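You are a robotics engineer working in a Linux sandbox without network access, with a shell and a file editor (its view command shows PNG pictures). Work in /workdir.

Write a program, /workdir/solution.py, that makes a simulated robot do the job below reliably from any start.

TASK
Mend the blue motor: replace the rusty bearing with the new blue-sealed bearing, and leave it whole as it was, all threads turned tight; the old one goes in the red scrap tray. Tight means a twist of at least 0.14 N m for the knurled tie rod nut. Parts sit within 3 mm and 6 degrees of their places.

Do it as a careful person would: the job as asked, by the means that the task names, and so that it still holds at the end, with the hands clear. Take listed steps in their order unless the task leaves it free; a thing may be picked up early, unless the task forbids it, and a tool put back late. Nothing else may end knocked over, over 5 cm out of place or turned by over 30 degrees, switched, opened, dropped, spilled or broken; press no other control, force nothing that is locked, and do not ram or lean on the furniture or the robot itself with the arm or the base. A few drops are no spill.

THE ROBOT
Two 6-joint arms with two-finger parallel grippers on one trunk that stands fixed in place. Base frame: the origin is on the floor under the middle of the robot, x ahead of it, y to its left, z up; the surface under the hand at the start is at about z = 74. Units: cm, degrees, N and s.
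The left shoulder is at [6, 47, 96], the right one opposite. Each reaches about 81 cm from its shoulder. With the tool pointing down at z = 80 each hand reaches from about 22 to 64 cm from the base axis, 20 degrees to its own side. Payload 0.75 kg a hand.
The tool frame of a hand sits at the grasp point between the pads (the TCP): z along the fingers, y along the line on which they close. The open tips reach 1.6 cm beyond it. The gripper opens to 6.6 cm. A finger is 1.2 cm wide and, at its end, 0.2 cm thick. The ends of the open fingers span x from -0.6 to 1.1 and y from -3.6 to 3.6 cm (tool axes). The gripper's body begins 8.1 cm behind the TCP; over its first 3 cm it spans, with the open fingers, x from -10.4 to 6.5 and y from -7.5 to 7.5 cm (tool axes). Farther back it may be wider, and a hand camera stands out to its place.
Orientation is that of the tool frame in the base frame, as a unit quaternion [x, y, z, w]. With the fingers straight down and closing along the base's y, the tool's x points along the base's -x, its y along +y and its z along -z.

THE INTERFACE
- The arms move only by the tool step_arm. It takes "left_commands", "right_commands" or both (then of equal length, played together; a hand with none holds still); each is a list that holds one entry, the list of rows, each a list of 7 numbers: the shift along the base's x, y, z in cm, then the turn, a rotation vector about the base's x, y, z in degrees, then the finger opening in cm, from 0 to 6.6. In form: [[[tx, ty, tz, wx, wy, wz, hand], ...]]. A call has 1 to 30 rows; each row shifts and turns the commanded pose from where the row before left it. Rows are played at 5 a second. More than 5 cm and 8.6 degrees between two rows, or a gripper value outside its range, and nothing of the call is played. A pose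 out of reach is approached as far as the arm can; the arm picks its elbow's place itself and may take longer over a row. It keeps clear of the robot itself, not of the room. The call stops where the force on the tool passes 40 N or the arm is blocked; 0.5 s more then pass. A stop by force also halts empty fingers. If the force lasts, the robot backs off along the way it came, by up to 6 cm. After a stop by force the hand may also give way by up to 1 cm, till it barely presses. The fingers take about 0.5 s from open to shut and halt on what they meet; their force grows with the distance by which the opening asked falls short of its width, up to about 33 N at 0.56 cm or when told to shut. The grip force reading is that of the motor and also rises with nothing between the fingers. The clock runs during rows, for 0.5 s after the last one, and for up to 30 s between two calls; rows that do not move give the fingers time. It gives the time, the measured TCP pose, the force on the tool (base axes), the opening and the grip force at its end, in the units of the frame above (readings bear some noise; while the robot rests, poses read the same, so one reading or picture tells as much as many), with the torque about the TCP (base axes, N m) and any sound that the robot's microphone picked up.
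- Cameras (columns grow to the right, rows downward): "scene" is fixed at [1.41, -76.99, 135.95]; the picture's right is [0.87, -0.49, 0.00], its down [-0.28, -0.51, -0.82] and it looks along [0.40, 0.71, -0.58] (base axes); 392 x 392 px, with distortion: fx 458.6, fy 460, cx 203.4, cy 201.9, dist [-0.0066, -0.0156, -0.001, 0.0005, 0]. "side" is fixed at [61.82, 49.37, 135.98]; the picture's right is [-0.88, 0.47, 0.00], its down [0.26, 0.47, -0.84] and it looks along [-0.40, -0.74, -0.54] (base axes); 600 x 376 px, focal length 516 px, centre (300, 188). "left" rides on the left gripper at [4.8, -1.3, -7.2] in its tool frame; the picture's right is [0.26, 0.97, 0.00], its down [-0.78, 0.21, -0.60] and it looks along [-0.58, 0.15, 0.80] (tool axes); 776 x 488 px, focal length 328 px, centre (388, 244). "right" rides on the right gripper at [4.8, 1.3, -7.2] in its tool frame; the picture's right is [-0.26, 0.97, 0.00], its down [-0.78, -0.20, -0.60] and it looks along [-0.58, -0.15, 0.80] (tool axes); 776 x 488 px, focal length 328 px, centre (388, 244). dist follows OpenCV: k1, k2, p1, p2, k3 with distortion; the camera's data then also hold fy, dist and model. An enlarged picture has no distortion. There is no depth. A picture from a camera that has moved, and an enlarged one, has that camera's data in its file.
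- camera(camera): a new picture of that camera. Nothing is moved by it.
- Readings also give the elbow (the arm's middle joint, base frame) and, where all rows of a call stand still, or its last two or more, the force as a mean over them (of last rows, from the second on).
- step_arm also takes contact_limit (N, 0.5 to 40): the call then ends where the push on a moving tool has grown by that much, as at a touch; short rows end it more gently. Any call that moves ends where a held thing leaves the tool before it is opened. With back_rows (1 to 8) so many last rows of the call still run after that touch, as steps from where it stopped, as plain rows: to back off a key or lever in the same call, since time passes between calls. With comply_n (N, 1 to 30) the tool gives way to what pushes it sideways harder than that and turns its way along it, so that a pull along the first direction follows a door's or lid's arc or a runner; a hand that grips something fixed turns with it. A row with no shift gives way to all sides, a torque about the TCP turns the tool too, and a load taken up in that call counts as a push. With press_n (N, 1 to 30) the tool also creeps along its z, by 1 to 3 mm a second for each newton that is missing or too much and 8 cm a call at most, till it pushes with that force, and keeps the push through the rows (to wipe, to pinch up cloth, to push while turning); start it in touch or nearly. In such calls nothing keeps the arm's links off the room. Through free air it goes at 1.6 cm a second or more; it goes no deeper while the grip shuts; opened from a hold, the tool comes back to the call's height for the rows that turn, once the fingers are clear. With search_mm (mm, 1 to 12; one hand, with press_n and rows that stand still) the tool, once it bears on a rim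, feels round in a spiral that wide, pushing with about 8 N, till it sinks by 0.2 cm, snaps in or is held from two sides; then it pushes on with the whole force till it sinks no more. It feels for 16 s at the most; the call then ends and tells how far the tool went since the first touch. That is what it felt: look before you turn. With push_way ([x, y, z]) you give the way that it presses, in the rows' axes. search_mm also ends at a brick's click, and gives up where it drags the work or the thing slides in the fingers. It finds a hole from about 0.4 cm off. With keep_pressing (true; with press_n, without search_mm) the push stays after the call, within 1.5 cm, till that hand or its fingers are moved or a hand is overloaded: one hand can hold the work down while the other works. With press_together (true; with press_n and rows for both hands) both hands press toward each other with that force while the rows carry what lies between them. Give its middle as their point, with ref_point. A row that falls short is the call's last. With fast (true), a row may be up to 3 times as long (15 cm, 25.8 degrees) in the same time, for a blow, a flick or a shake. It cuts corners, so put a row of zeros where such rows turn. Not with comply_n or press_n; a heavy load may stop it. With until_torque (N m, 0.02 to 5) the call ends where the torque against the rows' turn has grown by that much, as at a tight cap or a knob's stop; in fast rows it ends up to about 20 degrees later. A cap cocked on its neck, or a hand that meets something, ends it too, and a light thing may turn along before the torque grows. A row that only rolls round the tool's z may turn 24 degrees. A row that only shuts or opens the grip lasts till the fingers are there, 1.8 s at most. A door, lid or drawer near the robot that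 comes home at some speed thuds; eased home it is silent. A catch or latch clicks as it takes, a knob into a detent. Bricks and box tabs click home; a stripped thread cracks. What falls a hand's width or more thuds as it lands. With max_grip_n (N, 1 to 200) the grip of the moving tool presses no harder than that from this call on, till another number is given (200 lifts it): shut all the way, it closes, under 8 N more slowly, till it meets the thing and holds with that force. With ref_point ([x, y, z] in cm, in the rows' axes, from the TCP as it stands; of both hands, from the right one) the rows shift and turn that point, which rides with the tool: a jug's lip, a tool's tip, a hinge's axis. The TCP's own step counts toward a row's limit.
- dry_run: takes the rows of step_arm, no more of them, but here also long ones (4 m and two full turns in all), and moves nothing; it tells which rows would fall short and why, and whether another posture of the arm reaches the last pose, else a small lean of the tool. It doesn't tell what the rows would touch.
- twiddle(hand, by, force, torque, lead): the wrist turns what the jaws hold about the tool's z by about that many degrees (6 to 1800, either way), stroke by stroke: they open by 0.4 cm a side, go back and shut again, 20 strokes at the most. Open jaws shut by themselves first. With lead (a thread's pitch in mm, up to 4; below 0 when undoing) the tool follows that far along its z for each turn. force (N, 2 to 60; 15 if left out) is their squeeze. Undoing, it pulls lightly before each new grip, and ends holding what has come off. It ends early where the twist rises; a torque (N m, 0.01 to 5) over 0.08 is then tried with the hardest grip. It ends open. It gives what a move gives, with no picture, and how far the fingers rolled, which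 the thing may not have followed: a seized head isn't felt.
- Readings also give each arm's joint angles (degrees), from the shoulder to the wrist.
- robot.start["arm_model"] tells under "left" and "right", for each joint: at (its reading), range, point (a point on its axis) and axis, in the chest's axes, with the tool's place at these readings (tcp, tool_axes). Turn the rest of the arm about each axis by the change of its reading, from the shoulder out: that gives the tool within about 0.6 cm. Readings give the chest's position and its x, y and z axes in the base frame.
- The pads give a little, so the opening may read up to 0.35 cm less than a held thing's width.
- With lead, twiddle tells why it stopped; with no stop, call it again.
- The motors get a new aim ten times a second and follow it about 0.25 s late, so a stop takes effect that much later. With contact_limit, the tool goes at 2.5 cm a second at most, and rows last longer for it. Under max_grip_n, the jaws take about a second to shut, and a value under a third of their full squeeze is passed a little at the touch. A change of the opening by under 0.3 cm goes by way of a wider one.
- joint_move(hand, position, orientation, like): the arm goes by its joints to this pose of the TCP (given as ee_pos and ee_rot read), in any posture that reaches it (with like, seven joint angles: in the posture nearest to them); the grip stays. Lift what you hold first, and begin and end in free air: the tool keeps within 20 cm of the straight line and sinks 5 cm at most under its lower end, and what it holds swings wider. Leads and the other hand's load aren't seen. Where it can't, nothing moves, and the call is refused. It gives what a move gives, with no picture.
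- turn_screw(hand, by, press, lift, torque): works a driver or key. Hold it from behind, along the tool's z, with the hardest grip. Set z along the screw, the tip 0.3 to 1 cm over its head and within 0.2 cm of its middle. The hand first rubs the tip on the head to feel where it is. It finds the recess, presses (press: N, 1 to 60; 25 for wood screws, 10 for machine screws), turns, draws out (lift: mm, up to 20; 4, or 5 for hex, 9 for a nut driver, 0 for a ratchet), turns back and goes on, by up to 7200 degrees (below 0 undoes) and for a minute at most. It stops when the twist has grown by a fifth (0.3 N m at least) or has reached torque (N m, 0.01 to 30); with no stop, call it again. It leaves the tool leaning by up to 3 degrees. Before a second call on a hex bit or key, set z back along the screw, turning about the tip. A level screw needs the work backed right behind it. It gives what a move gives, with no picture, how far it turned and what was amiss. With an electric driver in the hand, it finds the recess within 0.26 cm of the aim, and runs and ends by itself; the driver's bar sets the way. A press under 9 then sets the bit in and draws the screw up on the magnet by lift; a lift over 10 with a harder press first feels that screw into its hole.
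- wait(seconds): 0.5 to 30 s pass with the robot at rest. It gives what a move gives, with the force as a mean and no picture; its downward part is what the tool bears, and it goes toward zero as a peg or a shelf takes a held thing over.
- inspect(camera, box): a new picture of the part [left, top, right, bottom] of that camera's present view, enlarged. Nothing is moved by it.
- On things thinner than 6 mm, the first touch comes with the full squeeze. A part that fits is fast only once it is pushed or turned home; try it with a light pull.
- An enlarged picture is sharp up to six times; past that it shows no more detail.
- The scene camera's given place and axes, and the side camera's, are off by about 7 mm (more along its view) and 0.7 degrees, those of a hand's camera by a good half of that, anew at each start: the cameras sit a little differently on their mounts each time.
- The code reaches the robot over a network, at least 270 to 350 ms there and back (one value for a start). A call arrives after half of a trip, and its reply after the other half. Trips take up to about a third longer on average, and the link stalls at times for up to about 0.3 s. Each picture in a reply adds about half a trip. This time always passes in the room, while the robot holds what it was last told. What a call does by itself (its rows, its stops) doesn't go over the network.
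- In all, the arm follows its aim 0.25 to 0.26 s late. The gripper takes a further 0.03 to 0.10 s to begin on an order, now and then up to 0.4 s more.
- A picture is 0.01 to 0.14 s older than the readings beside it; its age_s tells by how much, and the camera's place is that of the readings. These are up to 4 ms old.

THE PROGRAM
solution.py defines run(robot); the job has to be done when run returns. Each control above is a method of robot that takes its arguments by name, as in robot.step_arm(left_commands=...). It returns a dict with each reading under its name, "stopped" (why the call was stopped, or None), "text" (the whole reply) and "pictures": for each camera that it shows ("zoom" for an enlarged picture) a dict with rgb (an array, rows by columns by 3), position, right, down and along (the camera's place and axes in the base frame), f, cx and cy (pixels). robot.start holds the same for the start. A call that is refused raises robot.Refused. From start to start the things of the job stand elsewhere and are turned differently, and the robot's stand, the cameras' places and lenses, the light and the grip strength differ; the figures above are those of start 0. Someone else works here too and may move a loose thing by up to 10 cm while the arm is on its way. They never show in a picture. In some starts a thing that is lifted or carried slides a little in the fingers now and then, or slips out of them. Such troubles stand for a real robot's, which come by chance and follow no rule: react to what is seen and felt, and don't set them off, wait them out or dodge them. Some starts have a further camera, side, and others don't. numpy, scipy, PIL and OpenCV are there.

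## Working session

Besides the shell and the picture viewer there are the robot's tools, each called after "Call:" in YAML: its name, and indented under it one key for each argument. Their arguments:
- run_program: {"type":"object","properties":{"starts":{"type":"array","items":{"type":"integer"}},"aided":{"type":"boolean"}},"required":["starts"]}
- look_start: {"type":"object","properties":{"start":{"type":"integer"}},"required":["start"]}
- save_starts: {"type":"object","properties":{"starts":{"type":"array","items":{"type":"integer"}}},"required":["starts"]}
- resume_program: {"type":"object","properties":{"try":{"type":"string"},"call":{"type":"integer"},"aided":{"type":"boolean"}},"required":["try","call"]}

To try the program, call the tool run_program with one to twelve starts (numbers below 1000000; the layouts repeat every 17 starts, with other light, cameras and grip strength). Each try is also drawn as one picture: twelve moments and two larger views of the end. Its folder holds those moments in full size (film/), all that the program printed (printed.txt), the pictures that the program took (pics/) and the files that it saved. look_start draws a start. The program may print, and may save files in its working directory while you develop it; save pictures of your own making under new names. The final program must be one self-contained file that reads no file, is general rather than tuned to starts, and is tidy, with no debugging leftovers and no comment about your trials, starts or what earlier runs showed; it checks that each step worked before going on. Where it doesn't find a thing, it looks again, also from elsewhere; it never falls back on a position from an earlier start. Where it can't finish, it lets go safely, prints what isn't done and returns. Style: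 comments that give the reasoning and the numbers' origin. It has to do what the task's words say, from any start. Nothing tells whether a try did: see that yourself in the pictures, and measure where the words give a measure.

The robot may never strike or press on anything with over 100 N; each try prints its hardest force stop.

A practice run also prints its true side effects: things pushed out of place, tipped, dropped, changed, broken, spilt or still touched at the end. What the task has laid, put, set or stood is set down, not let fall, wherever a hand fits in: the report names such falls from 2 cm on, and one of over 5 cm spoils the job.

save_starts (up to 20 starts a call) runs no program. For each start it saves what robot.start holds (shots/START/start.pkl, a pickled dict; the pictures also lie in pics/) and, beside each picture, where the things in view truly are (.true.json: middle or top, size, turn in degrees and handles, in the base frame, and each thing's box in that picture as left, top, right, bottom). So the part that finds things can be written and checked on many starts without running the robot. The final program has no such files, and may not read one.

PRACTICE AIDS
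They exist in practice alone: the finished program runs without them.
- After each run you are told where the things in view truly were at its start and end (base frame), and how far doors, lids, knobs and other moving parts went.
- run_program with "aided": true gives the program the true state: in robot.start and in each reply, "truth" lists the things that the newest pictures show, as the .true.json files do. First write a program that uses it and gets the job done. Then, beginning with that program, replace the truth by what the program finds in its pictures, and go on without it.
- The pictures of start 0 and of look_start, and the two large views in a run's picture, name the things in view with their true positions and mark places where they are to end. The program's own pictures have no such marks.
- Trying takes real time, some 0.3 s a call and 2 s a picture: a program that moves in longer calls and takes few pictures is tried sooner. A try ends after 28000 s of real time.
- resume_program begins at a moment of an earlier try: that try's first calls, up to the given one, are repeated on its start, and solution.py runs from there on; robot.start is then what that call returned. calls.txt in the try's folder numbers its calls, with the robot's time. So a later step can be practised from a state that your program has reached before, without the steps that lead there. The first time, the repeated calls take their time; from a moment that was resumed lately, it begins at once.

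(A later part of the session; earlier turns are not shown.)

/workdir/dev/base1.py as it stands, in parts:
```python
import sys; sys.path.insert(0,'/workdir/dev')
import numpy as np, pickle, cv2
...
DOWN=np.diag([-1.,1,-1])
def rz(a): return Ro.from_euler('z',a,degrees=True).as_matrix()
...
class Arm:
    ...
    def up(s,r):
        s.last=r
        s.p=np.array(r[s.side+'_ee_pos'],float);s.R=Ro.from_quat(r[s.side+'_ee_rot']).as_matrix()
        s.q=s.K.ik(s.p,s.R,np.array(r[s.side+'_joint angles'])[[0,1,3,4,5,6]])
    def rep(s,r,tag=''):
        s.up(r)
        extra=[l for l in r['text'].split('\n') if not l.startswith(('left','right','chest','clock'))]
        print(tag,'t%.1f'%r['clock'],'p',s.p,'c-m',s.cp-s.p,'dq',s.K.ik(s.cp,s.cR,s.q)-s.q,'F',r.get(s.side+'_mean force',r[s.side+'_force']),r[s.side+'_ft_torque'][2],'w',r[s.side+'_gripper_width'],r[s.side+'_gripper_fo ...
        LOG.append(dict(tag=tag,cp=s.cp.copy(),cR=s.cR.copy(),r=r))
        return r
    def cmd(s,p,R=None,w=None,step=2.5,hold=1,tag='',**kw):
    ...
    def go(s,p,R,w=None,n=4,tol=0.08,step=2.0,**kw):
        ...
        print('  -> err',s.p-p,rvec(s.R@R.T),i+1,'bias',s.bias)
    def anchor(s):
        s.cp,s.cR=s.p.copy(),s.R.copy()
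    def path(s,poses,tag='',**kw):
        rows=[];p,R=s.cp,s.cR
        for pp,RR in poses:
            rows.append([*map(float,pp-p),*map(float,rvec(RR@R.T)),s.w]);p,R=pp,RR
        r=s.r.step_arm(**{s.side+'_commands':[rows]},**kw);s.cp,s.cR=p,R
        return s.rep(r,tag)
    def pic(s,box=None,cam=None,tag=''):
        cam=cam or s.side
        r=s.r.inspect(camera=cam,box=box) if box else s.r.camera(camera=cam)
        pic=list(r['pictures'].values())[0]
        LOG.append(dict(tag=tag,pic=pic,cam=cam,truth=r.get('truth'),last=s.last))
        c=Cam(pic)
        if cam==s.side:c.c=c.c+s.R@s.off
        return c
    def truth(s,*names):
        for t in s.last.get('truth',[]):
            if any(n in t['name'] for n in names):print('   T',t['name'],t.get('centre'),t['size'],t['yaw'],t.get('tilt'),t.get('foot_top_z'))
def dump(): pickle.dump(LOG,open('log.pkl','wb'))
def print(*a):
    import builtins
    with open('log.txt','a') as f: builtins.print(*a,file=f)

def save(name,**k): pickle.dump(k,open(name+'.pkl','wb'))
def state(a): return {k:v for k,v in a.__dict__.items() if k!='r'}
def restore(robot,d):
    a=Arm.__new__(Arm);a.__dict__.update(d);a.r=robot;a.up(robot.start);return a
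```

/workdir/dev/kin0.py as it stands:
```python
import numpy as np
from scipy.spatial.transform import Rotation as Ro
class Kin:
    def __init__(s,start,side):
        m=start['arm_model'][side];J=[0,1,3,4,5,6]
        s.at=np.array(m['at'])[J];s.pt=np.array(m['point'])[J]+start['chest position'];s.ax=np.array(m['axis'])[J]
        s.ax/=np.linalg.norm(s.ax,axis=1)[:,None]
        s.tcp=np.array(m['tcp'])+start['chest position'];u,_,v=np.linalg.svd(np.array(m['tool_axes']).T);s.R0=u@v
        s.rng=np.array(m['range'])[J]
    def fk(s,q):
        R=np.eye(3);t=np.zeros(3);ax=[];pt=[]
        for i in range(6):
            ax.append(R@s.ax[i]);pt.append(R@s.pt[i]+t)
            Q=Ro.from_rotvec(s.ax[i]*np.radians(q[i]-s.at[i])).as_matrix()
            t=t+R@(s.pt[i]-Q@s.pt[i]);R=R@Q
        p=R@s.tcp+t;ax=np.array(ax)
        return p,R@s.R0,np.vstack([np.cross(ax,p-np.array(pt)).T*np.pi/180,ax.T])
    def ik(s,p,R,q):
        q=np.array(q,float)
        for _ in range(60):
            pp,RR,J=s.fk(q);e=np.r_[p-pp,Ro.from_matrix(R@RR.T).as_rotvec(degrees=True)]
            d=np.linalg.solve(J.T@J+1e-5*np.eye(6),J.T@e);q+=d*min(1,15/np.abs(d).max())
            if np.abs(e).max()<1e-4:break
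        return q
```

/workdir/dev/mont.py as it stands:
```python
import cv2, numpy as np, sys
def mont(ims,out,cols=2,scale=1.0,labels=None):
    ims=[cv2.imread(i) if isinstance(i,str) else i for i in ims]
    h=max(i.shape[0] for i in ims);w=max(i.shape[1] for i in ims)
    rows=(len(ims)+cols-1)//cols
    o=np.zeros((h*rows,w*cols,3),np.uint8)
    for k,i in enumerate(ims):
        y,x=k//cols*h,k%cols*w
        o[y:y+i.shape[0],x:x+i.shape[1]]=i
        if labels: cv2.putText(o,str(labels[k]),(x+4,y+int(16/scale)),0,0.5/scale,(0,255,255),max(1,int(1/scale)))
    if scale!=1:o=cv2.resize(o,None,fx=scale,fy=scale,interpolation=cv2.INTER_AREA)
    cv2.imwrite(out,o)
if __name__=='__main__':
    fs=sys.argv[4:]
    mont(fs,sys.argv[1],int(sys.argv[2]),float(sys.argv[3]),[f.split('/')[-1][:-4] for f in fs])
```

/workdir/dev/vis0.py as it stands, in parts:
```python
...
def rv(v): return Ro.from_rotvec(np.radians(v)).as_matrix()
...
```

View /workdir/pics/m.png

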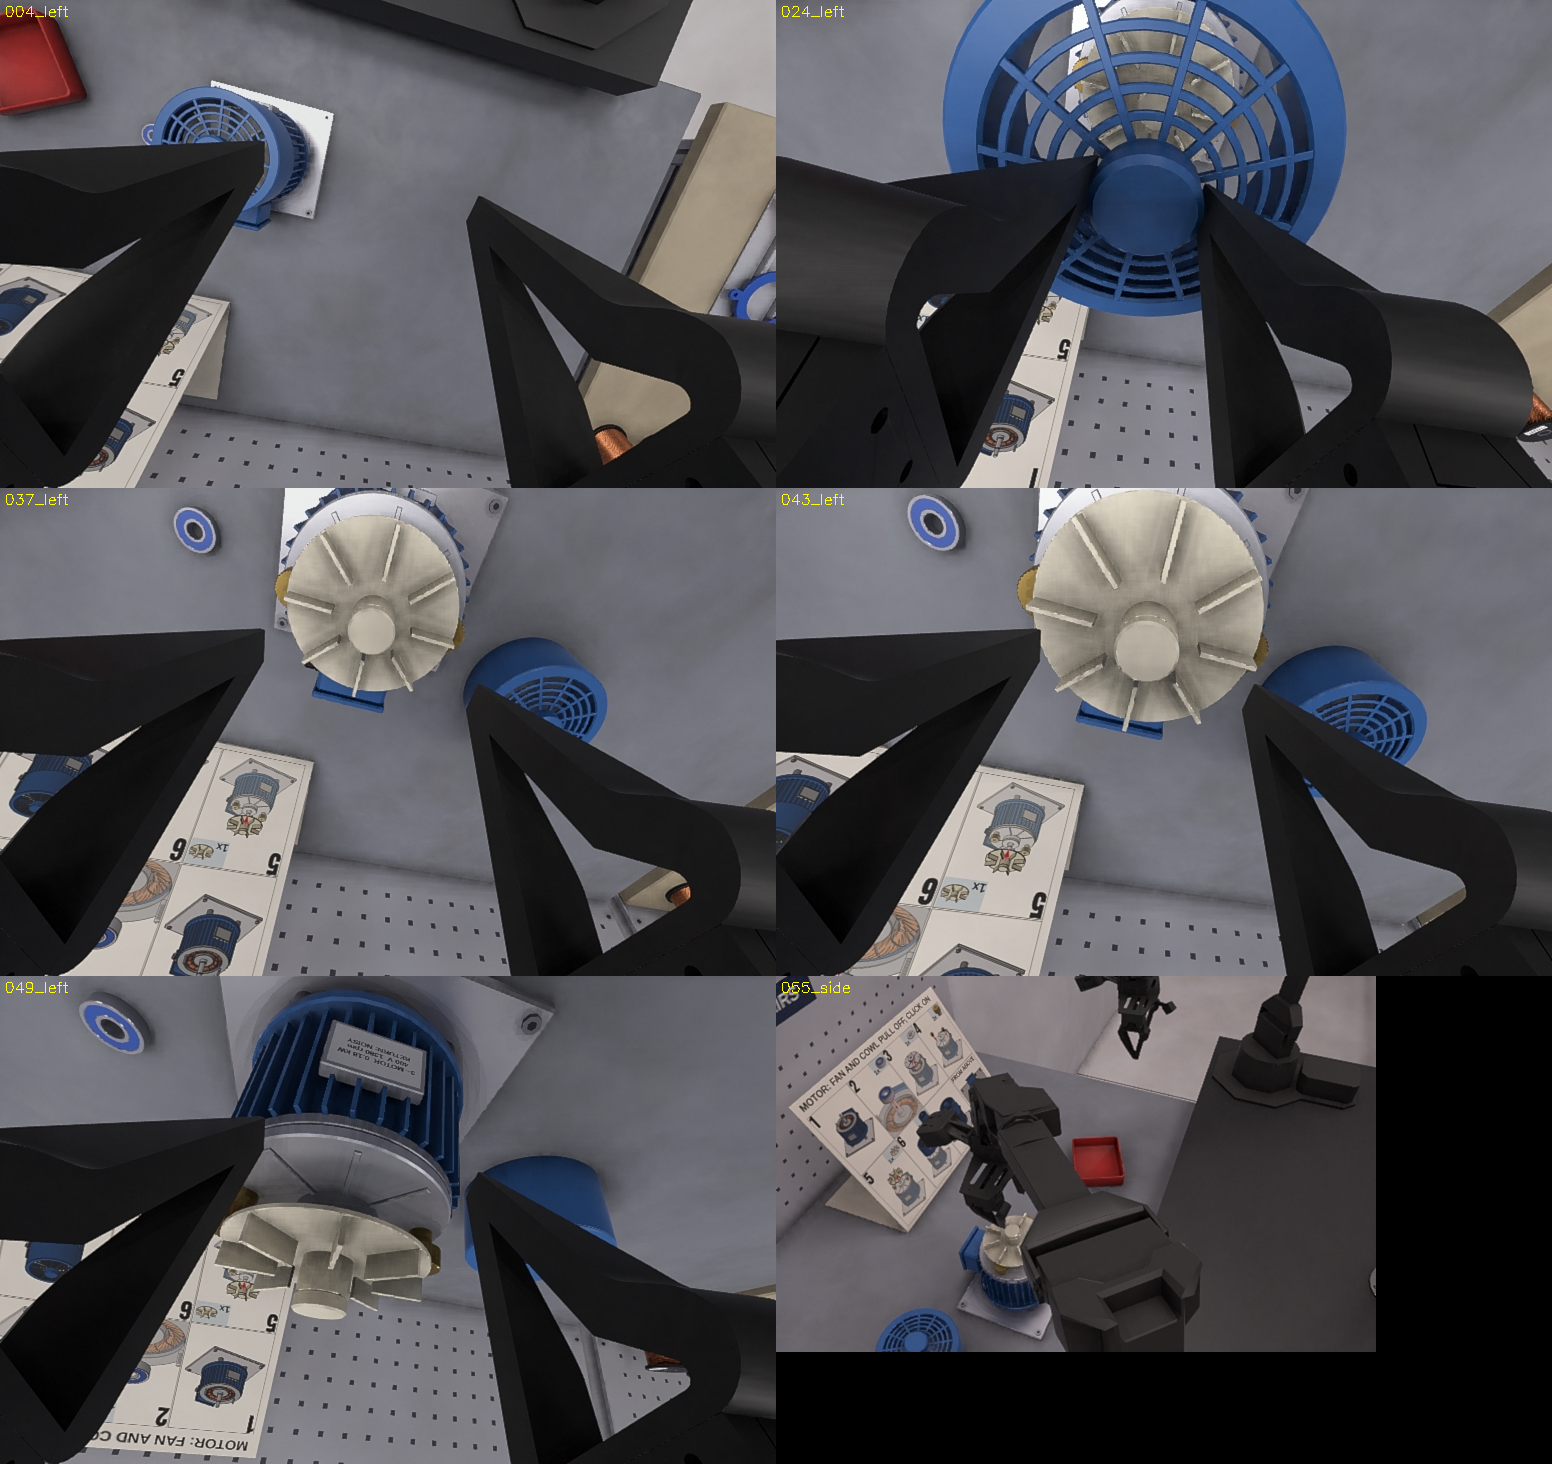

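```bash
cd /workdir; python3 - <<'E'
s=open('dev/base1.py').read()
s=s.replace("if not l.startswith(('left','right','chest','clock'))]","if not l.startswith(('left','right','chest','clock','stopped'))]")
s=s.replace("r['stopped'] or '',extra","(r['stopped'] or '')[:150],extra")
open('dev/base1.py','w').write(s)
E
cat > solution.py <<'E'
import sys; sys.path.insert(0,'/workdir/dev')
from base1 import *
def run(robot):
    S=pickle.load(open('/workdir/runs/008_start2/s1.pkl','rb'))
    robot.start=robot.step_arm(left_commands=[[[0,0,0,0,0,0,6.6]]])
    a=restore(robot,S['a']);b=restore(robot,S['b'])
    R=rv([2,-1.5,-.9])@DOWN;c=np.array([37.2,15,0]);dz=-.15
    a.go(c+[0,0,92.5],R,w=3.3);a.pic([238,50,538,240])
    a.go(c+[0,0,89.6+dz+.4],R,n=2);a.pic()
    a.cmd(a.cp,w=0,hold=4);a.pic([238,50,538,340])
    p0=a.cp.copy()
    for i in range(1,9):
        a.cmd(p0+[0,0,i*.7],hold=1,tag='pull');a.truth('fan')
    a.go([37.2,15,96],R,n=1);a.pic()
    a.go([32,33,96],R,n=1);a.go([32,33,79],R,n=1);a.truth('fan')
    a.cmd(a.cp-[0,0,3],step=.3,contact_limit=4,tag='touch');a.truth('fan');a.anchor()
    a.cmd(a.cp,w=3.3,hold=3);a.truth('fan')
    a.go([32,33,88],R,n=1);a.pic();a.go([32,33,96],R,n=1,w=6.6);a.truth('fan')
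    a.go([36,15,96],R,n=2);a.pic()
    a.go([37,15,91],R,n=2);a.pic()
    a.go([30,15,87],rv([0,-25,0])@R,n=1);a.pic([238,50,538,340])
    a.go([37.2,19.5,91],R,w=3.5);a.pic();a.truth('nut')
    a.go([37.2,19.5,86.7+dz+.6],R,n=3);a.pic()
    save('s2',a=state(a),b=state(b),c=c,R=R)
    r=robot.twiddle(hand='left',by=-360,force=30,lead=-1.0);a.rep(r,'tw');a.truth('nut');print(r['text'])
    a.pic()
    dump()
E
```

```text
(no output)
```

Call:
resume_program:
  try: "008_start2"
  call: 44
  aided: true

```text
start 2: the program ran to its end; ended at 210 s after 44 calls; force stops 0; side effects: none; picture: runs/009_start2/film.png
truly, at the start (base frame, cm): blue-sealed bearing middle [38.3, 0.1, 74.5], turned 3.0 degrees; end shield middle [37.0, 15.0, 85.0], turned -90.0 degrees; knurled tie rod nut middle [37.0, 19.5, 85.6], turned -90.0 degrees; knurled tie rod nut middle [37.0, 10.5, 85.6], turned -90.0 degrees; cream fan middle [37.0, 15.0, 88.3], turned -90.0 degrees; blue fan cowl middle [37.0, 15.0, 87.5], turned -90.0 degrees; scrap top [33.8, -16.3, 74.4], turned -65.0 degrees; red scrap tray middle [33.8, -16.3, 75.5], turned -65.0 degrees
truly, at the end (base frame, cm): blue-sealed bearing middle [38.3, 0.1, 74.5], turned 3.0 degrees; end shield middle [37.0, 15.0, 85.0], turned -90.0 degrees; knurled tie rod nut middle [37.0, 19.5, 85.7], turned 87.0 degrees; knurled tie rod nut middle [37.0, 10.5, 85.6], turned -90.0 degrees; cream fan middle [31.7, 33.3, 75.3], turned -89.0 degrees; blue fan cowl middle [44.8, 33.0, 77.9], turned -90.0 degrees; rusty bearing middle [37.0, 15.0, 84.9], turned -90.0 degrees; scrap top [33.8, -16.3, 74.4], turned -65.0 degrees; red scrap tray middle [33.8, -16.3, 75.5], turned -65.0 degrees; leaflet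 middle [70.9, -8.0, 87.3], turned -90.0 degrees
```

```bash
cd /workdir; d=$(ls -d runs/* | tail -1); grep -v '^ go\|^left\|^right\|^chest' $d/log.txt; tail -4 $d/calls.txt; ls $d/pics/*.png | xargs -n1 basename | tr '\n' ' '
```

```text
  -> err [ 0.19 -0.14  0.02] [-0.17 -0.44 -0.14] 4 bias [-0.13 -0.26 -0.45  0.76  0.82 -0.49]
  -> err [-0.1   0.04 -0.19] [ 0.06  0.24 -0.01] 2 bias [-0.13 -0.26 -0.41  0.66  0.88 -0.49]
 t87.9 p [37.1  14.99 89.64] c-m [-0.21  0.21 -0.17] dq [-0.13  0.34 -0.19  0.36  1.04 -0.29] F [-1.13, 0.53, 1.26] 0.02 w 2.23 33.3  
pull t89.7 p [37.07 15.03 89.76] c-m [-0.18  0.17  0.41] dq [-0.12 -0.2  -0.53  0.36  1.58 -0.3 ] F [0.3, -0.9, -3.3] -0.03 w 2.23 32.6  ['heard: pop']
   T cream fan [37.0, 15.0, 88.4] [9.4, 9.4, 2.7] -90.0 0 [87.0, 89.8]
   T blue fan cowl [44.8, 33.0, 77.9] [12.3, 12.3, 7.8] -90.0 0 [74.0, 81.8]
pull t91.0 p [37.09 15.02 90.11] c-m [-0.2   0.18  0.76] dq [-0.1  -0.67 -0.48  0.35  1.69 -0.18] F [3.0, -2.9, -6.1] 0.0 w 2.23 33.8  
   T cream fan [37.0, 15.0, 88.7] [9.4, 9.4, 2.7] -90.0 0 [87.3, 90.1]
   T blue fan cowl [44.8, 33.0, 77.9] [12.3, 12.3, 7.8] -90.0 0 [74.0, 81.8]
pull t92.3 p [37.07 14.99 90.38] c-m [-0.18  0.21  1.19] dq [-0.18 -1.22 -0.49  0.42  1.84 -0.29] F [5.6, -6.6, -9.0] -0.05 w 2.23 33.5  
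   T cream fan [37.0, 15.0, 89.0] [9.4, 9.4, 2.7] -90.0 1 [87.6, 90.4]
   T blue fan cowl [44.8, 33.0, 77.9] [12.3, 12.3, 7.8] -90.0 0 [74.0, 81.8]
pull t93.5 p [37.03 14.99 91.03] c-m [-0.14  0.21  1.24] dq [-0.18 -1.21 -0.59  0.33  1.86 -0.25] F [6.4, -7.3, -8.5] -0.02 w 2.23 33.0  
   T cream fan [36.9, 15.0, 89.6] [9.4, 9.4, 2.7] -90.0 1 [88.1, 91.1]
   T blue fan cowl [44.8, 33.0, 77.9] [12.3, 12.3, 7.8] -90.0 0 [74.0, 81.8]
pull t94.8 p [36.88 15.37 91.78] c-m [ 0.01 -0.17  1.19] dq [-0.01 -1.13 -0.65  0.38  0.78 -0.19] F [0.4, -0.4, -4.7] 0.03 w 2.23 32.3  
   T cream fan [36.8, 15.4, 90.4] [9.4, 9.4, 2.7] -90.0 2 [88.8, 91.9]
   T blue fan cowl [44.8, 33.0, 77.9] [12.3, 12.3, 7.8] -90.0 0 [74.0, 81.8]
pull t96.1 p [36.89 15.35 92.5 ] c-m [-0.   -0.15  1.17] dq [-0.02 -1.01 -0.78  0.38  0.96 -0.19] F [-0.4, 0.4, -4.4] 0.06 w 2.23 33.1  
   T cream fan [36.8, 15.4, 91.1] [9.4, 9.4, 2.7] -90.0 2 [89.6, 92.7]
   T blue fan cowl [44.8, 33.0, 77.9] [12.3, 12.3, 7.8] -90.0 0 [74.0, 81.8]
pull t97.3 p [36.9  15.37 93.08] c-m [-0.01 -0.17  1.29] dq [ 0.04 -1.08 -0.91  0.29  1.08 -0.11] F [0.6, -0.2, -5.0] 0.05 w 2.23 33.0  
   T cream fan [36.8, 15.4, 91.7] [9.4, 9.4, 2.7] -90.0 2 [90.2, 93.3]
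   T blue fan cowl [44.8, 33.0, 77.9] [12.3, 12.3, 7.8] -90.0 0 [74.0, 81.8]
pull t98.6 p [36.92 15.36 93.92] c-m [-0.03 -0.16  1.15] dq [ 0.05 -1.   -0.75  0.29  0.84 -0.19] F [0.1, -0.1, -5.0] 0.02 w 2.23 33.1  
   T cream fan [36.8, 15.4, 92.5] [9.4, 9.4, 2.7] -90.0 2 [91.0, 94.1]
   T blue fan cowl [44.8, 33.0, 77.9] [12.3, 12.3, 7.8] -90.0 0 [74.0, 81.8]
  -> err [ 0.09 -0.03 -0.05] [ 0.41  0.35 -0.01] 1 bias [-0.13 -0.7   0.17  0.67  0.31 -0.49]
  -> err [-0.15 -0.03  0.37] [-0.51 -0.56 -0.03] 1 bias [-0.2   0.06 -0.01  0.67  0.33 -0.49]
  -> err [-0.39  0.27  0.03] [ 0.06  0.01 -0.02] 1 bias [-0.2   0.55 -0.79  0.77  0.58 -0.53]
   T cream fan [31.7, 33.3, 77.5] [9.4, 9.4, 2.7] -89.0 4 [75.8, 79.2]
   T blue fan cowl [44.8, 33.0, 77.9] [12.3, 12.3, 7.8] -90.0 0 [74.0, 81.8]
touch t110.0 p [31.75 33.2  76.85] c-m [-0.31  0.19 -1.37] dq [-0.21  2.87 -0.35  0.42 -1.03 -0.43] F [-2.1, 1.1, -0.1] -0.04 w 2.23 32.8 stopped in row 10 (left hand): the force on the tool changed by as much as was asked; the commanded pose now lies on the row's line, as far along as t 
   T cream fan [31.8, 33.3, 75.4] [9.4, 9.4, 2.7] -89.0 0 [74.0, 76.7]
   T blue fan cowl [44.8, 33.0, 77.9] [12.3, 12.3, 7.8] -90.0 0 [74.0, 81.8]
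 t111.9 p [31.79 33.24 76.86] c-m [-0.04 -0.04 -0.01] dq [-0.    0.01  0.    0.33  0.01 -0.52] F [1.57, -0.5, -0.48] 0.06 w 3.34 0.1  
   T cream fan [31.7, 33.3, 75.3] [9.4, 9.4, 2.7] -89.0 0 [74.0, 76.7]
   T blue fan cowl [44.8, 33.0, 77.9] [12.3, 12.3, 7.8] -90.0 0 [74.0, 81.8]
  -> err [ 0.19 -0.34  0.12] [-0.4   0.24  0.1 ] 1 bias [-0.26  0.22 -0.15  0.3   0.26 -0.37]
  -> err [ 0.15  0.05 -0.08] [-0.05  0.35 -0.01] 1 bias [ 0.04 -0.12  0.09  0.3   0.16  0.01]
   T cream fan [31.7, 33.3, 75.3] [9.4, 9.4, 2.7] -89.0 0 [74.0, 76.7]
   T blue fan cowl [44.8, 33.0, 77.9] [12.3, 12.3, 7.8] -90.0 0 [74.0, 81.8]
  -> err [ 0.07 -0.18  0.18] [ 0.29  0.13 -0.13] 2 bias [ 0.12 -0.5   0.39  0.35  0.01  0.18]
  -> err [ 0.28 -0.06  0.03] [-0.29 -0.56  0.2 ] 2 bias [ 0.02 -0.74  0.16  0.47 -0.05  0.08]
  -> err [ 0.13  0.31 -0.07] [0.01 0.01 0.11] 1 bias [ 0.34 -0.56 -0.26  0.59  0.24  0.11]
  -> err [-0.01  0.01 -0.01] [-0.16  0.02 -0.36] 3 bias [ 0.04 -0.58 -0.28  0.54  0.44 -0.22]
   T knurled tie rod nut [37.0, 19.5, 85.6] [2.1, 2.1, 2.1] -90.0 0 [84.6, 86.7]
   T knurled tie rod nut [37.0, 10.5, 85.6] [2.1, 2.1, 2.1] -90.0 0 [84.6, 86.7]
  -> err [-0.02  0.04  0.  ] [-0.05  0.24 -0.13] 1 bias [ 0.04 -0.59 -0.27  0.54  0.32  0.08]
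tw t209.2 p [37.3  19.27 87.27] c-m [-0.42  0.24 -0.3 ] dq [   0.34   -0.55    1.56   -0.47   -1.06 -125.61] F [0.3, -0.22, -0.22] -0.03 w 6.59 0.1  ['fingers rolled: -178.0', 'strokes: 4']
   T knurled tie rod nut [37.0, 19.5, 85.7] [2.1, 2.1, 2.1] 87.0 0 [84.6, 86.7]
   T knurled tie rod nut [37.0, 10.5, 85.6] [2.1, 2.1, 2.1] -90.0 0 [84.6, 86.7]
clock: 209.2
fingers rolled: -178.0
strokes: 4
85 137.1 s step_arm
86 137.5 s camera
87 209.2 s twiddle
88 209.5 s camera
056_side.png 064_zoom.png 067_left.png 070_zoom.png 082_left.png 090_left.png 095_left.png 098_left.png 101_zoom.png 105_left.png 108_left.png 111_left.png 
```

```bash
cd /workdir; d=runs/009_start2; python3 dev/mont.py pics/m.png 3 0.8 $d/pics/{064_zoom,070_zoom,082_left,090_left,095_left,098_left,101_zoom,108_left,111_left}.png
```

```text
(no output)
```

View /workdir/pics/m.png

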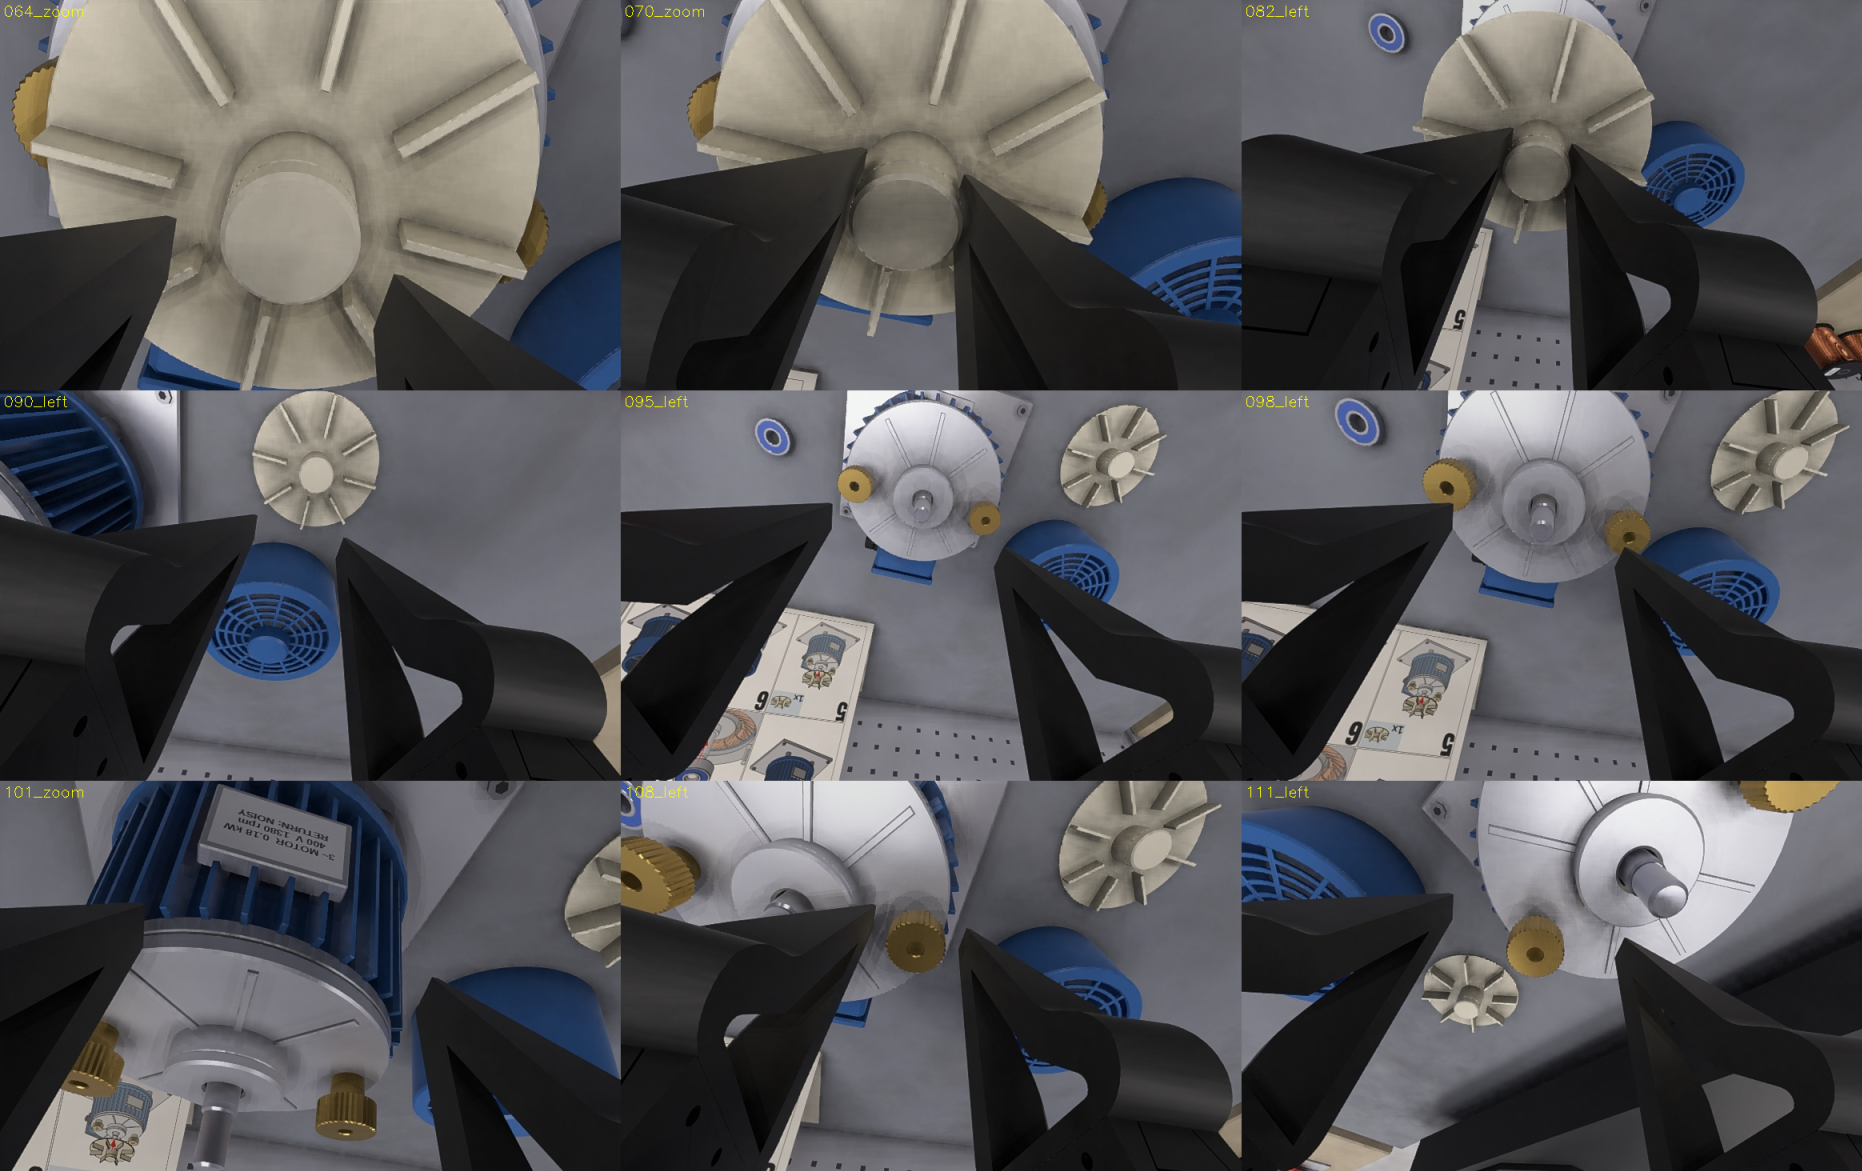

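```bash
cd /workdir; python3 - <<'E'
s=open('dev/base1.py').read()
s=s.replace("    def anchor(s):","""    def jm(s,p,R):
        r=s.r.joint_move(hand=s.side,position=list(map(float,p)),orientation=list(map(float,Ro.from_matrix(R).as_quat())))
        s.cp,s.cR=np.array(p,float),R;s.bias=np.array([0,.1,-.3,0,-.5,0.]);return s.rep(r,'jm')
    def roll(s,ang,per=24,dz=0,tag='roll',**kw):
        n=int(np.ceil(abs(ang)/per));ax=-s.cR[:,2]
        return s.path([(s.cp+[0,0,dz*k/n],rv(ax*ang*k/n)@s.cR) for k in range(1,n+1)],tag=tag,**kw)
    def grip(s,w,n=3,**kw):
        s.w=w;return s.path([(s.cp,s.cR)]*n,tag='grip',**kw)
    def touch(s,d,step=.25,lim=4,**kw):
        p0=s.cp.copy();d=np.array(d,float);u=d/np.linalg.norm(d)
        r=s.cmd(s.cp+d,step=step,hold=0,contact_limit=lim,tag='touch',**kw)
        if r['stopped']: s.cp=p0+u*((s.p-p0)@u)
        return r
    def anchor(s):""")
s=s.replace("if any(n in t['name'] for n in names)","if any(n in t['name'] for n in names) and not('cowl' in t['name'] and 'cowl' not in names)")
open('dev/base1.py','w').write(s)
E
cat > solution.py <<'E'
import sys; sys.path.insert(0,'/workdir/dev')
from base1 import *
def run(robot):
    S=pickle.load(open('/workdir/runs/009_start2/s2.pkl','rb'))
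    robot.start=robot.step_arm(left_commands=[[[0,0,0,0,0,0,3.5]]])
    a=restore(robot,S['a']);b=restore(robot,S['b'])
    R=S['R'];dz=-.15
    def nut():
        print('   T',[(t['centre'],t['yaw'],t['tilt']) for t in a.last['truth'] if 'nut' in t['name']])
    a.go([37.2,19.5,93],R,n=1)
    a.jm([37.2,19.5,92],R)
    a.go([37.2,19.5,91],R,n=2)
    for k in range(4): a.roll(-45)
    a.go([37.2,19.5,86.7+dz+.6],a.cR,n=3)
    for st in range(5):
        a.grip(0)
        for k in range(3):
            a.roll(96,dz=.03);nut()
        p0=a.cp.copy();a.cmd(p0+[0,0,1.4],tag='pull');nut()
        if a.p[2]>88.2:break
        a.cmd(p0+[0,0,-.2]);a.grip(3.2);a.roll(-288);nut()
    a.pic();a.go(a.p+[0,0,4],a.cR,n=1);a.roll(-108);a.pic()
    save('s3',a=state(a),b=state(b),R=R)
    dump()
E
```

```text
(no output)
```

Call:
resume_program:
  try: "009_start2"
  call: 86
  aided: true

```text
start 2: the program ran to its end; ended at 226 s after 54 calls; force stops 0; side effects: none; picture: runs/010_start2/film.png
truly, at the start (base frame, cm): blue-sealed bearing middle [38.3, 0.1, 74.5], turned 3.0 degrees; end shield middle [37.0, 15.0, 85.0], turned -90.0 degrees; knurled tie rod nut middle [37.0, 19.5, 85.6], turned -90.0 degrees; knurled tie rod nut middle [37.0, 10.5, 85.6], turned -90.0 degrees; cream fan middle [37.0, 15.0, 88.3], turned -90.0 degrees; blue fan cowl middle [37.0, 15.0, 87.5], turned -90.0 degrees; scrap top [33.8, -16.3, 74.4], turned -65.0 degrees; red scrap tray middle [33.8, -16.3, 75.5], turned -65.0 degrees
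truly, at the end (base frame, cm): blue-sealed bearing middle [38.3, 0.1, 74.5], turned 3.0 degrees; end shield middle [37.0, 15.0, 85.0], turned -90.0 degrees; knurled tie rod nut middle [37.0, 19.5, 86.0], turned -87.0 degrees; knurled tie rod nut middle [37.0, 10.5, 85.6], turned -90.0 degrees; cream fan middle [31.7, 33.3, 75.3], turned -89.0 degrees; blue fan cowl middle [44.8, 33.0, 77.9], turned -90.0 degrees; rusty bearing middle [37.0, 15.0, 84.9], turned -90.0 degrees; scrap top [33.8, -16.3, 74.4], turned -65.0 degrees; red scrap tray middle [33.8, -16.3, 75.5], turned -65.0 degrees; leaflet middle [70.9, -8.0, 87.3], turned -90.0 degrees
```

```bash
cd /workdir; d=$(ls -d runs/* | tail -1); grep -v '^left\|^right\|^chest' $d/log.txt | cut -c1-220; tail -1 $d/calls.txt; ls $d/pics/*.png | xargs -n1 basename | tr '\n' ' '
```

```text
 go t138.9 p [37.22 19.45 93.18] c-m [ 0.04 -0.3   1.13] dq [ 0.28 -1.23 -0.47 -0.03  0.19  0.47] F [0.1, -0.6, -4.1] -0.04 w 3.51 0.1  
  -> err [ 0.02 -0.05  0.18] [-0.28  0.24 -0.02] 1 bias [ 0.04 -0.56 -0.01  0.54  0.06  0.08]
jm t140.1 p [37.23 19.57 91.85] c-m [-0.03 -0.07  0.15] dq [ 0.11 -0.24  0.05 -0.03 -0.1   0.14] F [0.6, -1.0, 3.1] 0.03 w 3.51 0.1  
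 go t141.5 p [37.22 19.54 89.98] c-m [-0.03 -0.12  0.35] dq [ 0.19 -0.61  0.2  -0.1  -0.32  0.18] F [-1.9, 2.2, 1.2] 0.0 w 3.51 0.0  
 go t143.0 p [37.21 19.6  90.91] c-m [-0.02 -0.14  1.22] dq [ 0.15 -1.83  0.22  0.04 -0.16  0.08] F [5.6, -5.6, -1.7] 0.0 w 3.51 0.2  
  -> err [ 0.01  0.1  -0.09] [0.29 0.12 0.1 ] 2 bias [ 0.   -1.08 -0.32  0.   -0.28  0.  ]
roll t144.3 p [37.17 19.62 90.96] c-m [ 0.02 -0.16  1.17] dq [ 0.12 -1.69  0.1   0.05 -0.13 -0.22] F [7.1, -5.8, -0.9] -0.02 w 3.51 0.0  
roll t145.6 p [37.12 19.64 90.97] c-m [ 0.07 -0.18  1.16] dq [ 0.14 -1.59 -0.02 -0.05 -0.1  -0.22] F [4.3, -3.8, -0.7] -0.01 w 3.51 0.1  
roll t146.9 p [37.14 19.6  90.98] c-m [ 0.05 -0.14  1.15] dq [ 0.16 -1.6   0.02 -0.15 -0.04 -0.2 ] F [2.7, -2.3, -2.7] -0.03 w 3.51 0.0  
roll t148.3 p [37.05 19.6  90.92] c-m [ 0.14 -0.14  1.21] dq [ 0.04 -1.48 -0.29 -0.06  0.23 -0.12] F [4.3, -4.2, -2.4] 0.02 w 3.51 0.1  
 go t150.2 p [37.17 19.49 87.06] c-m [ 0.12 -0.05  0.29] dq [ 0.07 -0.51  0.18 -0.32 -0.43  0.04] F [1.0, -1.2, 2.8] 0.06 w 3.51 0.0  
  -> err [-0.03 -0.01 -0.09] [-0.04  0.15  0.14] 1 bias [ 0.   -1.17 -0.33  0.   -0.24 -0.04]
grip t151.8 p [37.18 19.53 87.01] c-m [ 0.11 -0.09  0.34] dq [ 0.   -0.48  0.01 -0.03 -0.2  -0.08] F [1.2, -1.6, 5.87] 0.05 w 2.01 33.1  
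roll t153.6 p [37.1  19.58 87.01] c-m [ 0.19 -0.14  0.37] dq [-0.05 -0.48 -0.05  0.03 -0.37  0.59] F [-0.9, 0.5, 6.1] -0.08 w 2.01 33.4  
   T [([37.0, 19.5, 85.7], 6.0, 0), ([37.0, 10.5, 85.6], -90.0, 0)]
roll t155.3 p [37.05 19.5  87.  ] c-m [ 0.24 -0.06  0.41] dq [-0.17 -0.53 -0.06  0.02 -0.28  0.36] F [2.8, -2.9, 2.9] 0.06 w 2.01 33.4  
   T [([37.0, 19.5, 85.7], 102.0, 0), ([37.0, 10.5, 85.6], -90.0, 0)]
roll t157.2 p [37.12 19.46 87.02] c-m [ 0.17 -0.02  0.42] dq [-0.12 -0.52 -0.1  -0.04  0.01  0.33] F [1.1, -1.9, 4.7] -0.04 w 2.01 33.2  
   T [([37.0, 19.5, 85.7], -162.0, 0), ([37.0, 10.5, 85.6], -90.0, 0)]
pull t158.4 p [37.07 19.51 87.27] c-m [ 0.22 -0.07  1.57] dq [-0.08 -1.83 -0.55 -0.09  1.08  0.17] F [4.1, -3.5, -18.5] -0.05 w 2.01 32.6  
   T [([37.0, 19.5, 85.7], -162.0, 0), ([37.0, 10.5, 85.6], -90.0, 0)]
 t159.7 p [37.14 19.52 87.25] c-m [ 0.15 -0.08 -0.01] dq [-0.02 -0.26  0.44 -0.13 -1.13  0.36] F [-1.7, 0.2, 14.0] 0.01 w 2.01 33.1  
grip t161.3 p [37.24 19.4  87.05] c-m [0.05 0.04 0.19] dq [-0.08 -0.39  0.2  -0.01 -0.2  -0.04] F [0.57, -0.56, 4.95] -0.01 w 3.22 0.1  
roll t164.7 p [37.07 19.55 86.78] c-m [ 0.22 -0.11  0.46] dq [-0.08 -0.44 -0.31 -0.01  0.08 -0.18] F [1.7, -0.9, 0.2] -0.05 w 3.22 0.2  
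   T [([37.0, 19.5, 85.7], -162.0, 0), ([37.0, 10.5, 85.6], -90.0, 0)]
grip t166.4 p [37.04 19.51 86.78] c-m [ 0.25 -0.07  0.46] dq [-0.11 -0.41 -0.37 -0.11  0.19  0.07] F [-0.65, -0.2, 0.16] 0.01 w 2.08 32.9  
roll t168.1 p [37.12 19.49 86.81] c-m [ 0.17 -0.05  0.46] dq [-0.12 -0.44 -0.32  0.06  0.31  0.48] F [-0.9, -1.1, 0.8] -0.07 w 2.09 32.7  
   T [([37.0, 19.5, 85.7], -67.0, 0), ([37.0, 10.5, 85.6], -90.0, 0)]
roll t169.8 p [37.12 19.52 86.81] c-m [ 0.17 -0.08  0.49] dq [-0.09 -0.49 -0.31  0.05  0.26  0.64] F [0.0, 0.3, 0.0] -0.07 w 2.08 33.1  
   T [([37.0, 19.5, 85.8], 29.0, 0), ([37.0, 10.5, 85.6], -90.0, 0)]
roll t171.4 p [37.11 19.53 86.82] c-m [ 0.18 -0.09  0.51] dq [-0.11 -0.59 -0.19  0.08  0.05  0.34] F [-0.5, 0.9, 0.0] -0.03 w 2.08 32.6  
   T [([37.0, 19.5, 85.8], 125.0, 0), ([37.0, 10.5, 85.6], -90.0, 0)]
pull t172.7 p [37.   19.76 87.01] c-m [ 0.29 -0.32  1.72] dq [ 0.02 -1.83 -0.88  0.13  1.05  0.14] F [6.7, -6.0, -14.7] -0.07 w 2.04 33.2  
   T [([37.0, 19.5, 85.8], 135.0, 0), ([37.0, 10.5, 85.6], -90.0, 0)]
 t174.0 p [37.05 19.77 86.99] c-m [ 0.24 -0.33  0.14] dq [ 0.11 -0.22  0.06 -0.03 -1.13  0.34] F [-3.1, 2.2, 12.4] -0.06 w 2.04 33.1  
grip t175.7 p [37.2  19.62 86.93] c-m [ 0.09 -0.18  0.2 ] dq [ 0.11 -0.11 -0.27 -0.02  0.    0.3 ] F [1.26, -1.26, 4.04] 0.01 w 3.26 0.0  
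roll t179.0 p [37.16 19.65 86.68] c-m [ 0.13 -0.21  0.45] dq [ 0.1  -0.44 -0.3  -0.01  0.06 -0.34] F [-2.9, 2.8, 0.9] -0.03 w 3.26 0.1  
   T [([37.0, 19.5, 85.8], 136.0, 0), ([37.0, 10.5, 85.6], -90.0, 0)]
grip t180.7 p [37.09 19.52 86.67] c-m [ 0.2  -0.08  0.46] dq [-0.05 -0.46 -0.29 -0.11  0.15 -0.1 ] F [0.91, -1.38, 1.55] 0.04 w 2.06 32.9  
roll t182.3 p [37.08 19.52 86.68] c-m [ 0.21 -0.08  0.48] dq [-0.13 -0.51 -0.25  0.05  0.08  0.23] F [-0.3, 0.0, -2.4] 0.01 w 2.06 32.6  
   T [([37.0, 19.5, 85.8], -131.0, 0), ([37.0, 10.5, 85.6], -90.0, 0)]
roll t184.0 p [37.06 19.51 86.68] c-m [ 0.23 -0.07  0.51] dq [-0.15 -0.54 -0.28  0.04  0.11  0.71] F [3.8, -4.4, 0.2] -0.04 w 2.07 32.9  
   T [([37.0, 19.5, 85.8], -37.0, 0), ([37.0, 10.5, 85.6], -90.0, 0)]
roll t185.8 p [37.09 19.5  86.69] c-m [ 0.2  -0.06  0.53] dq [-0.1  -0.62 -0.19 -0.05  0.08  0.26] F [1.0, -0.3, 0.5] 0.0 w 2.09 32.7  
   T [([37.0, 19.5, 85.8], 59.0, 0), ([37.0, 10.5, 85.6], -90.0, 0)]
pull t187.0 p [37.04 19.65 86.94] c-m [ 0.25 -0.21  1.68] dq [-0.06 -1.91 -0.67  0.15  1.02 -0.36] F [5.1, -3.1, -14.8] 0.02 w 2.05 33.1  
   T [([37.0, 19.5, 85.8], 54.0, 0), ([37.0, 10.5, 85.6], -90.0, 0)]
 t188.3 p [37.09 19.65 86.92] c-m [ 0.2  -0.21  0.1 ] dq [ 0.01 -0.24  0.17  0.   -1.01 -0.1 ] F [-2.0, 0.7, 12.6] 0.03 w 2.06 33.2  
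grip t190.0 p [37.22 19.56 86.75] c-m [ 0.07 -0.12  0.27] dq [ 0.08 -0.4   0.04 -0.05 -0.25 -0.03] F [-0.39, 0.26, 3.94] -0.02 w 3.26 0.0  
roll t193.2 p [37.11 19.63 86.66] c-m [ 0.18 -0.19  0.36] dq [ 0.04 -0.31 -0.3  -0.02 -0.06 -0.28] F [0.4, 1.0, 1.0] 0.03 w 3.26 0.1  
   T [([37.0, 19.5, 85.8], 52.0, 0), ([37.0, 10.5, 85.6], -90.0, 0)]
grip t194.9 p [37.08 19.52 86.63] c-m [ 0.21 -0.08  0.39] dq [-0.06 -0.38 -0.26 -0.12  0.05  0.02] F [1.19, -1.16, 1.96] 0.06 w 2.07 33.1  
roll t196.7 p [37.09 19.5  86.64] c-m [ 0.2  -0.06  0.41] dq [-0.14 -0.35 -0.36  0.06  0.26  0.54] F [0.0, -1.3, -0.3] -0.04 w 2.07 32.8  
   T [([37.0, 19.5, 85.9], 147.0, 0), ([37.0, 10.5, 85.6], -90.0, 0)]
roll t198.5 p [37.1  19.52 86.65] c-m [ 0.19 -0.08  0.43] dq [-0.15 -0.46 -0.23  0.14  0.06  0.42] F [-1.3, 0.4, -0.2] -0.03 w 2.02 33.0  
   T [([37.0, 19.5, 85.9], -116.0, 0), ([37.0, 10.5, 85.6], -90.0, 0)]
roll t200.2 p [37.09 19.52 86.65] c-m [ 0.2  -0.08  0.46] dq [-0.08 -0.46 -0.29 -0.04  0.15  0.78] F [1.5, -1.8, 0.2] -0.06 w 2.02 33.1  
   T [([37.0, 19.5, 85.9], -20.0, 0), ([37.0, 10.5, 85.6], -90.0, 0)]
pull t201.5 p [37.03 19.68 86.83] c-m [ 0.26 -0.24  1.68] dq [ 0.01 -1.8  -0.85  0.03  1.23  0.34] F [7.1, -5.2, -16.4] -0.06 w 2.02 33.5  
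   T [([37.0, 19.5, 85.9], -14.0, 0), ([37.0, 10.5, 85.6], -90.0, 0)]
 t202.8 p [37.08 19.68 86.82] c-m [ 0.21 -0.24  0.09] dq [ 0.03 -0.12 -0.01  0.02 -0.83  0.39] F [-1.2, 1.1, 11.3] 0.0 w 2.02 33.2  
grip t204.4 p [37.15 19.58 86.71] c-m [ 0.14 -0.14  0.2 ] dq [-0.02 -0.23 -0.08  0.08 -0.32  0.05] F [-0.83, 0.56, 3.97] -0.03 w 3.23 0.1  
roll t207.7 p [37.11 19.58 86.66] c-m [ 0.18 -0.14  0.25] dq [-0.02 -0.27 -0.13 -0.02 -0.29 -0.66] F [-0.9, 1.1, 2.1] 0.04 w 3.23 0.0  
   T [([37.0, 19.5, 85.9], -13.0, 0), ([37.0, 10.5, 85.6], -90.0, 0)]
grip t209.3 p [37.12 19.52 86.65] c-m [ 0.17 -0.08  0.26] dq [-0.07 -0.35 -0.02 -0.03 -0.31 -0.25] F [0.05, -0.76, 4.01] 0.08 w 2.06 32.8  
roll t211.0 p [37.1  19.52 86.65] c-m [ 0.19 -0.08  0.29] dq [-0.11 -0.35 -0.08  0.04 -0.25  0.36] F [-0.4, -0.5, 6.8] -0.06 w 2.06 32.7  
   T [([37.0, 19.5, 85.9], 81.0, 0), ([37.0, 10.5, 85.6], -90.0, 0)]
roll t212.7 p [37.08 19.52 86.65] c-m [ 0.21 -0.08  0.32] dq [-0.17 -0.33 -0.19  0.14 -0.11  0.3 ] F [-0.5, 0.0, 0.4] -0.03 w 2.06 32.9  
   T [([37.0, 19.5, 85.9], 177.0, 0), ([37.0, 10.5, 85.6], -90.0, 0)]
roll t214.3 p [37.1  19.5  86.65] c-m [ 0.19 -0.06  0.35] dq [-0.09 -0.45 -0.05 -0.07 -0.21  0.7 ] F [-0.4, -0.7, 0.3] 0.01 w 2.06 33.0  
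   T [([37.0, 19.5, 86.0], -87.0, 0), ([37.0, 10.5, 85.6], -90.0, 0)]
pull t215.6 p [37.02 19.63 86.84] c-m [ 0.27 -0.19  1.56] dq [-0.11 -1.68 -0.78  0.18  1.13  0.06] F [4.7, -4.5, -15.6] -0.02 w 2.07 33.1  
   T [([37.0, 19.5, 86.0], -87.0, 0), ([37.0, 10.5, 85.6], -90.0, 0)]
 t216.8 p [37.06 19.63 86.82] c-m [ 0.23 -0.19 -0.02] dq [-0.06  0.14 -0.19  0.07 -0.58  0.1 ] F [2.1, -1.7, 10.0] 0.0 w 2.06 32.8  
grip t218.5 p [37.04 19.62 86.73] c-m [ 0.25 -0.18  0.07] dq [-0.09  0.13 -0.37  0.1  -0.28  0.04] F [1.49, -0.91, 4.0] 0.01 w 3.19 0.1  
roll t221.8 p [37.01 19.61 86.46] c-m [ 0.28 -0.17  0.34] dq [-0.12 -0.25 -0.37  0.08 -0.15 -0.49] F [-4.5, 2.8, 0.9] -0.04 w 3.19 0.0  
   T [([37.0, 19.5, 86.0], -87.0, 0), ([37.0, 10.5, 85.6], -90.0, 0)]
 go t224.2 p [37.11 19.46 90.71] c-m [ 0.4  -0.26  1.52] dq [-0.23 -1.77 -0.46  0.29 -0.22 -0.46] F [0.5, -1.1, -4.1] -0.04 w 3.19 0.1  
  -> err [ 0.1  -0.15  0.25] [-0.14 -0.3   0.19] 1 bias [ 0.   -1.1  -0.02  0.09 -0.38 -0.31]
roll t225.4 p [37.05 19.38 90.94] c-m [ 0.46 -0.18  1.29] dq [ -0.43  -1.45  -0.46   0.46  -0.26 -69.64] F [2.3, -2.5, -2.6] 0.0 w 3.19 0.0  
140 225.8 s camera
109_left.png 169_left.png 172_left.png 
```

```bash
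cd /workdir; python3 - <<'E'
s=open('dev/base1.py').read()
s=s.replace("s.bias=np.array([0,.1,-.3,0,-.5,0.])","s.bias=np.array([0,-1.1,-.3,0,-.25,0.])")
s=s.replace("    def grip(s","""    def rows(s,rows,tag='',**kw):
        r=s.r.step_arm(**{s.side+'_commands':[[list(map(float,x)) for x in rows]]},**kw)
        for x in rows: s.cp=s.cp+x[:3];s.cR=rv(x[3:6])@s.cR
        s.w=rows[-1][6];return s.rep(r,tag)
    def grip(s""")
s=s.replace("def rep(s,r,tag=''):\n        s.up(r)","def rep(s,r,tag=''):\n        s.up(r)\n        if tag==' go' and not r['stopped']: return r")
open('dev/base1.py','w').write(s)
E
cat > solution.py <<'E'
import sys; sys.path.insert(0,'/workdir/dev')
from base1 import *
def run(robot):
    S=pickle.load(open('/workdir/runs/010_start2/s3.pkl','rb'))
    robot.start=robot.step_arm(left_commands=[[[0,0,0,0,0,0,3.2]]])
    a=restore(robot,S['a']);b=restore(robot,S['b'])
    R=S['R'];dz=-.15
    def nut():
        print('   T',[(t['centre'],t['yaw'],t['tilt']) for t in a.last['truth'] if 'nut' in t['name']])
    a.roll(96);a.go([37.15,19.5,92],rz(0)@a.cR,n=1);a.roll(96);a.jm([37.15,19.5,92],R)
    for y,z0,spot in ((19.5,87.5,(44,47)),(10.5,87.1,(38,47))):
        a.go([37.15,y,92],R,n=1);a.roll(-180)
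        a.go([37.15,y,z0],a.cR,n=3);z0=a.p[2]
        for st in range(14):
            ax=-a.cR[:,2];u=np.array([0,0,.7])
            a.rows([[0,0,0,0,0,0,0]]*2+[[*u,0,0,0,0]]+[[0,0,0,*(ax*24),0]]*12,tag='turn');nut()
            if a.p[2]>z0+.45:
                a.cmd(a.cp+[0,0,.8],tag='pull');nut()
                if a.p[2]>z0+1:break
                a.cmd(a.cp-[0,0,.8])
            a.rows([[*(-u+[0,0,.07]),0,0,0,0],[0,0,0,0,0,0,3.2]]+[[0,0,0,*(-ax*24),3.2]]*12,tag='back');z0+=.07
        a.go(a.p+[0,0,5],a.cR,n=1);a.roll(-108);a.pic([238,50,538,240]);nut()
        a.go([*spot,92],R,n=1);a.go([*spot,78],R,n=1);a.touch([0,0,-3]);nut();a.grip(3.5);nut()
        a.go([*spot,82],R,n=1);a.pic();a.go([*spot,94],R,n=1);nut()
    a.go([36,15,95],R,w=6.6,n=2);a.pic()
    a.go([37.15,15,91],R,n=2);a.pic([238,30,538,220])
    save('s4',a=state(a),b=state(b),R=R)
    dump()
E
```

```text
(no output)
```

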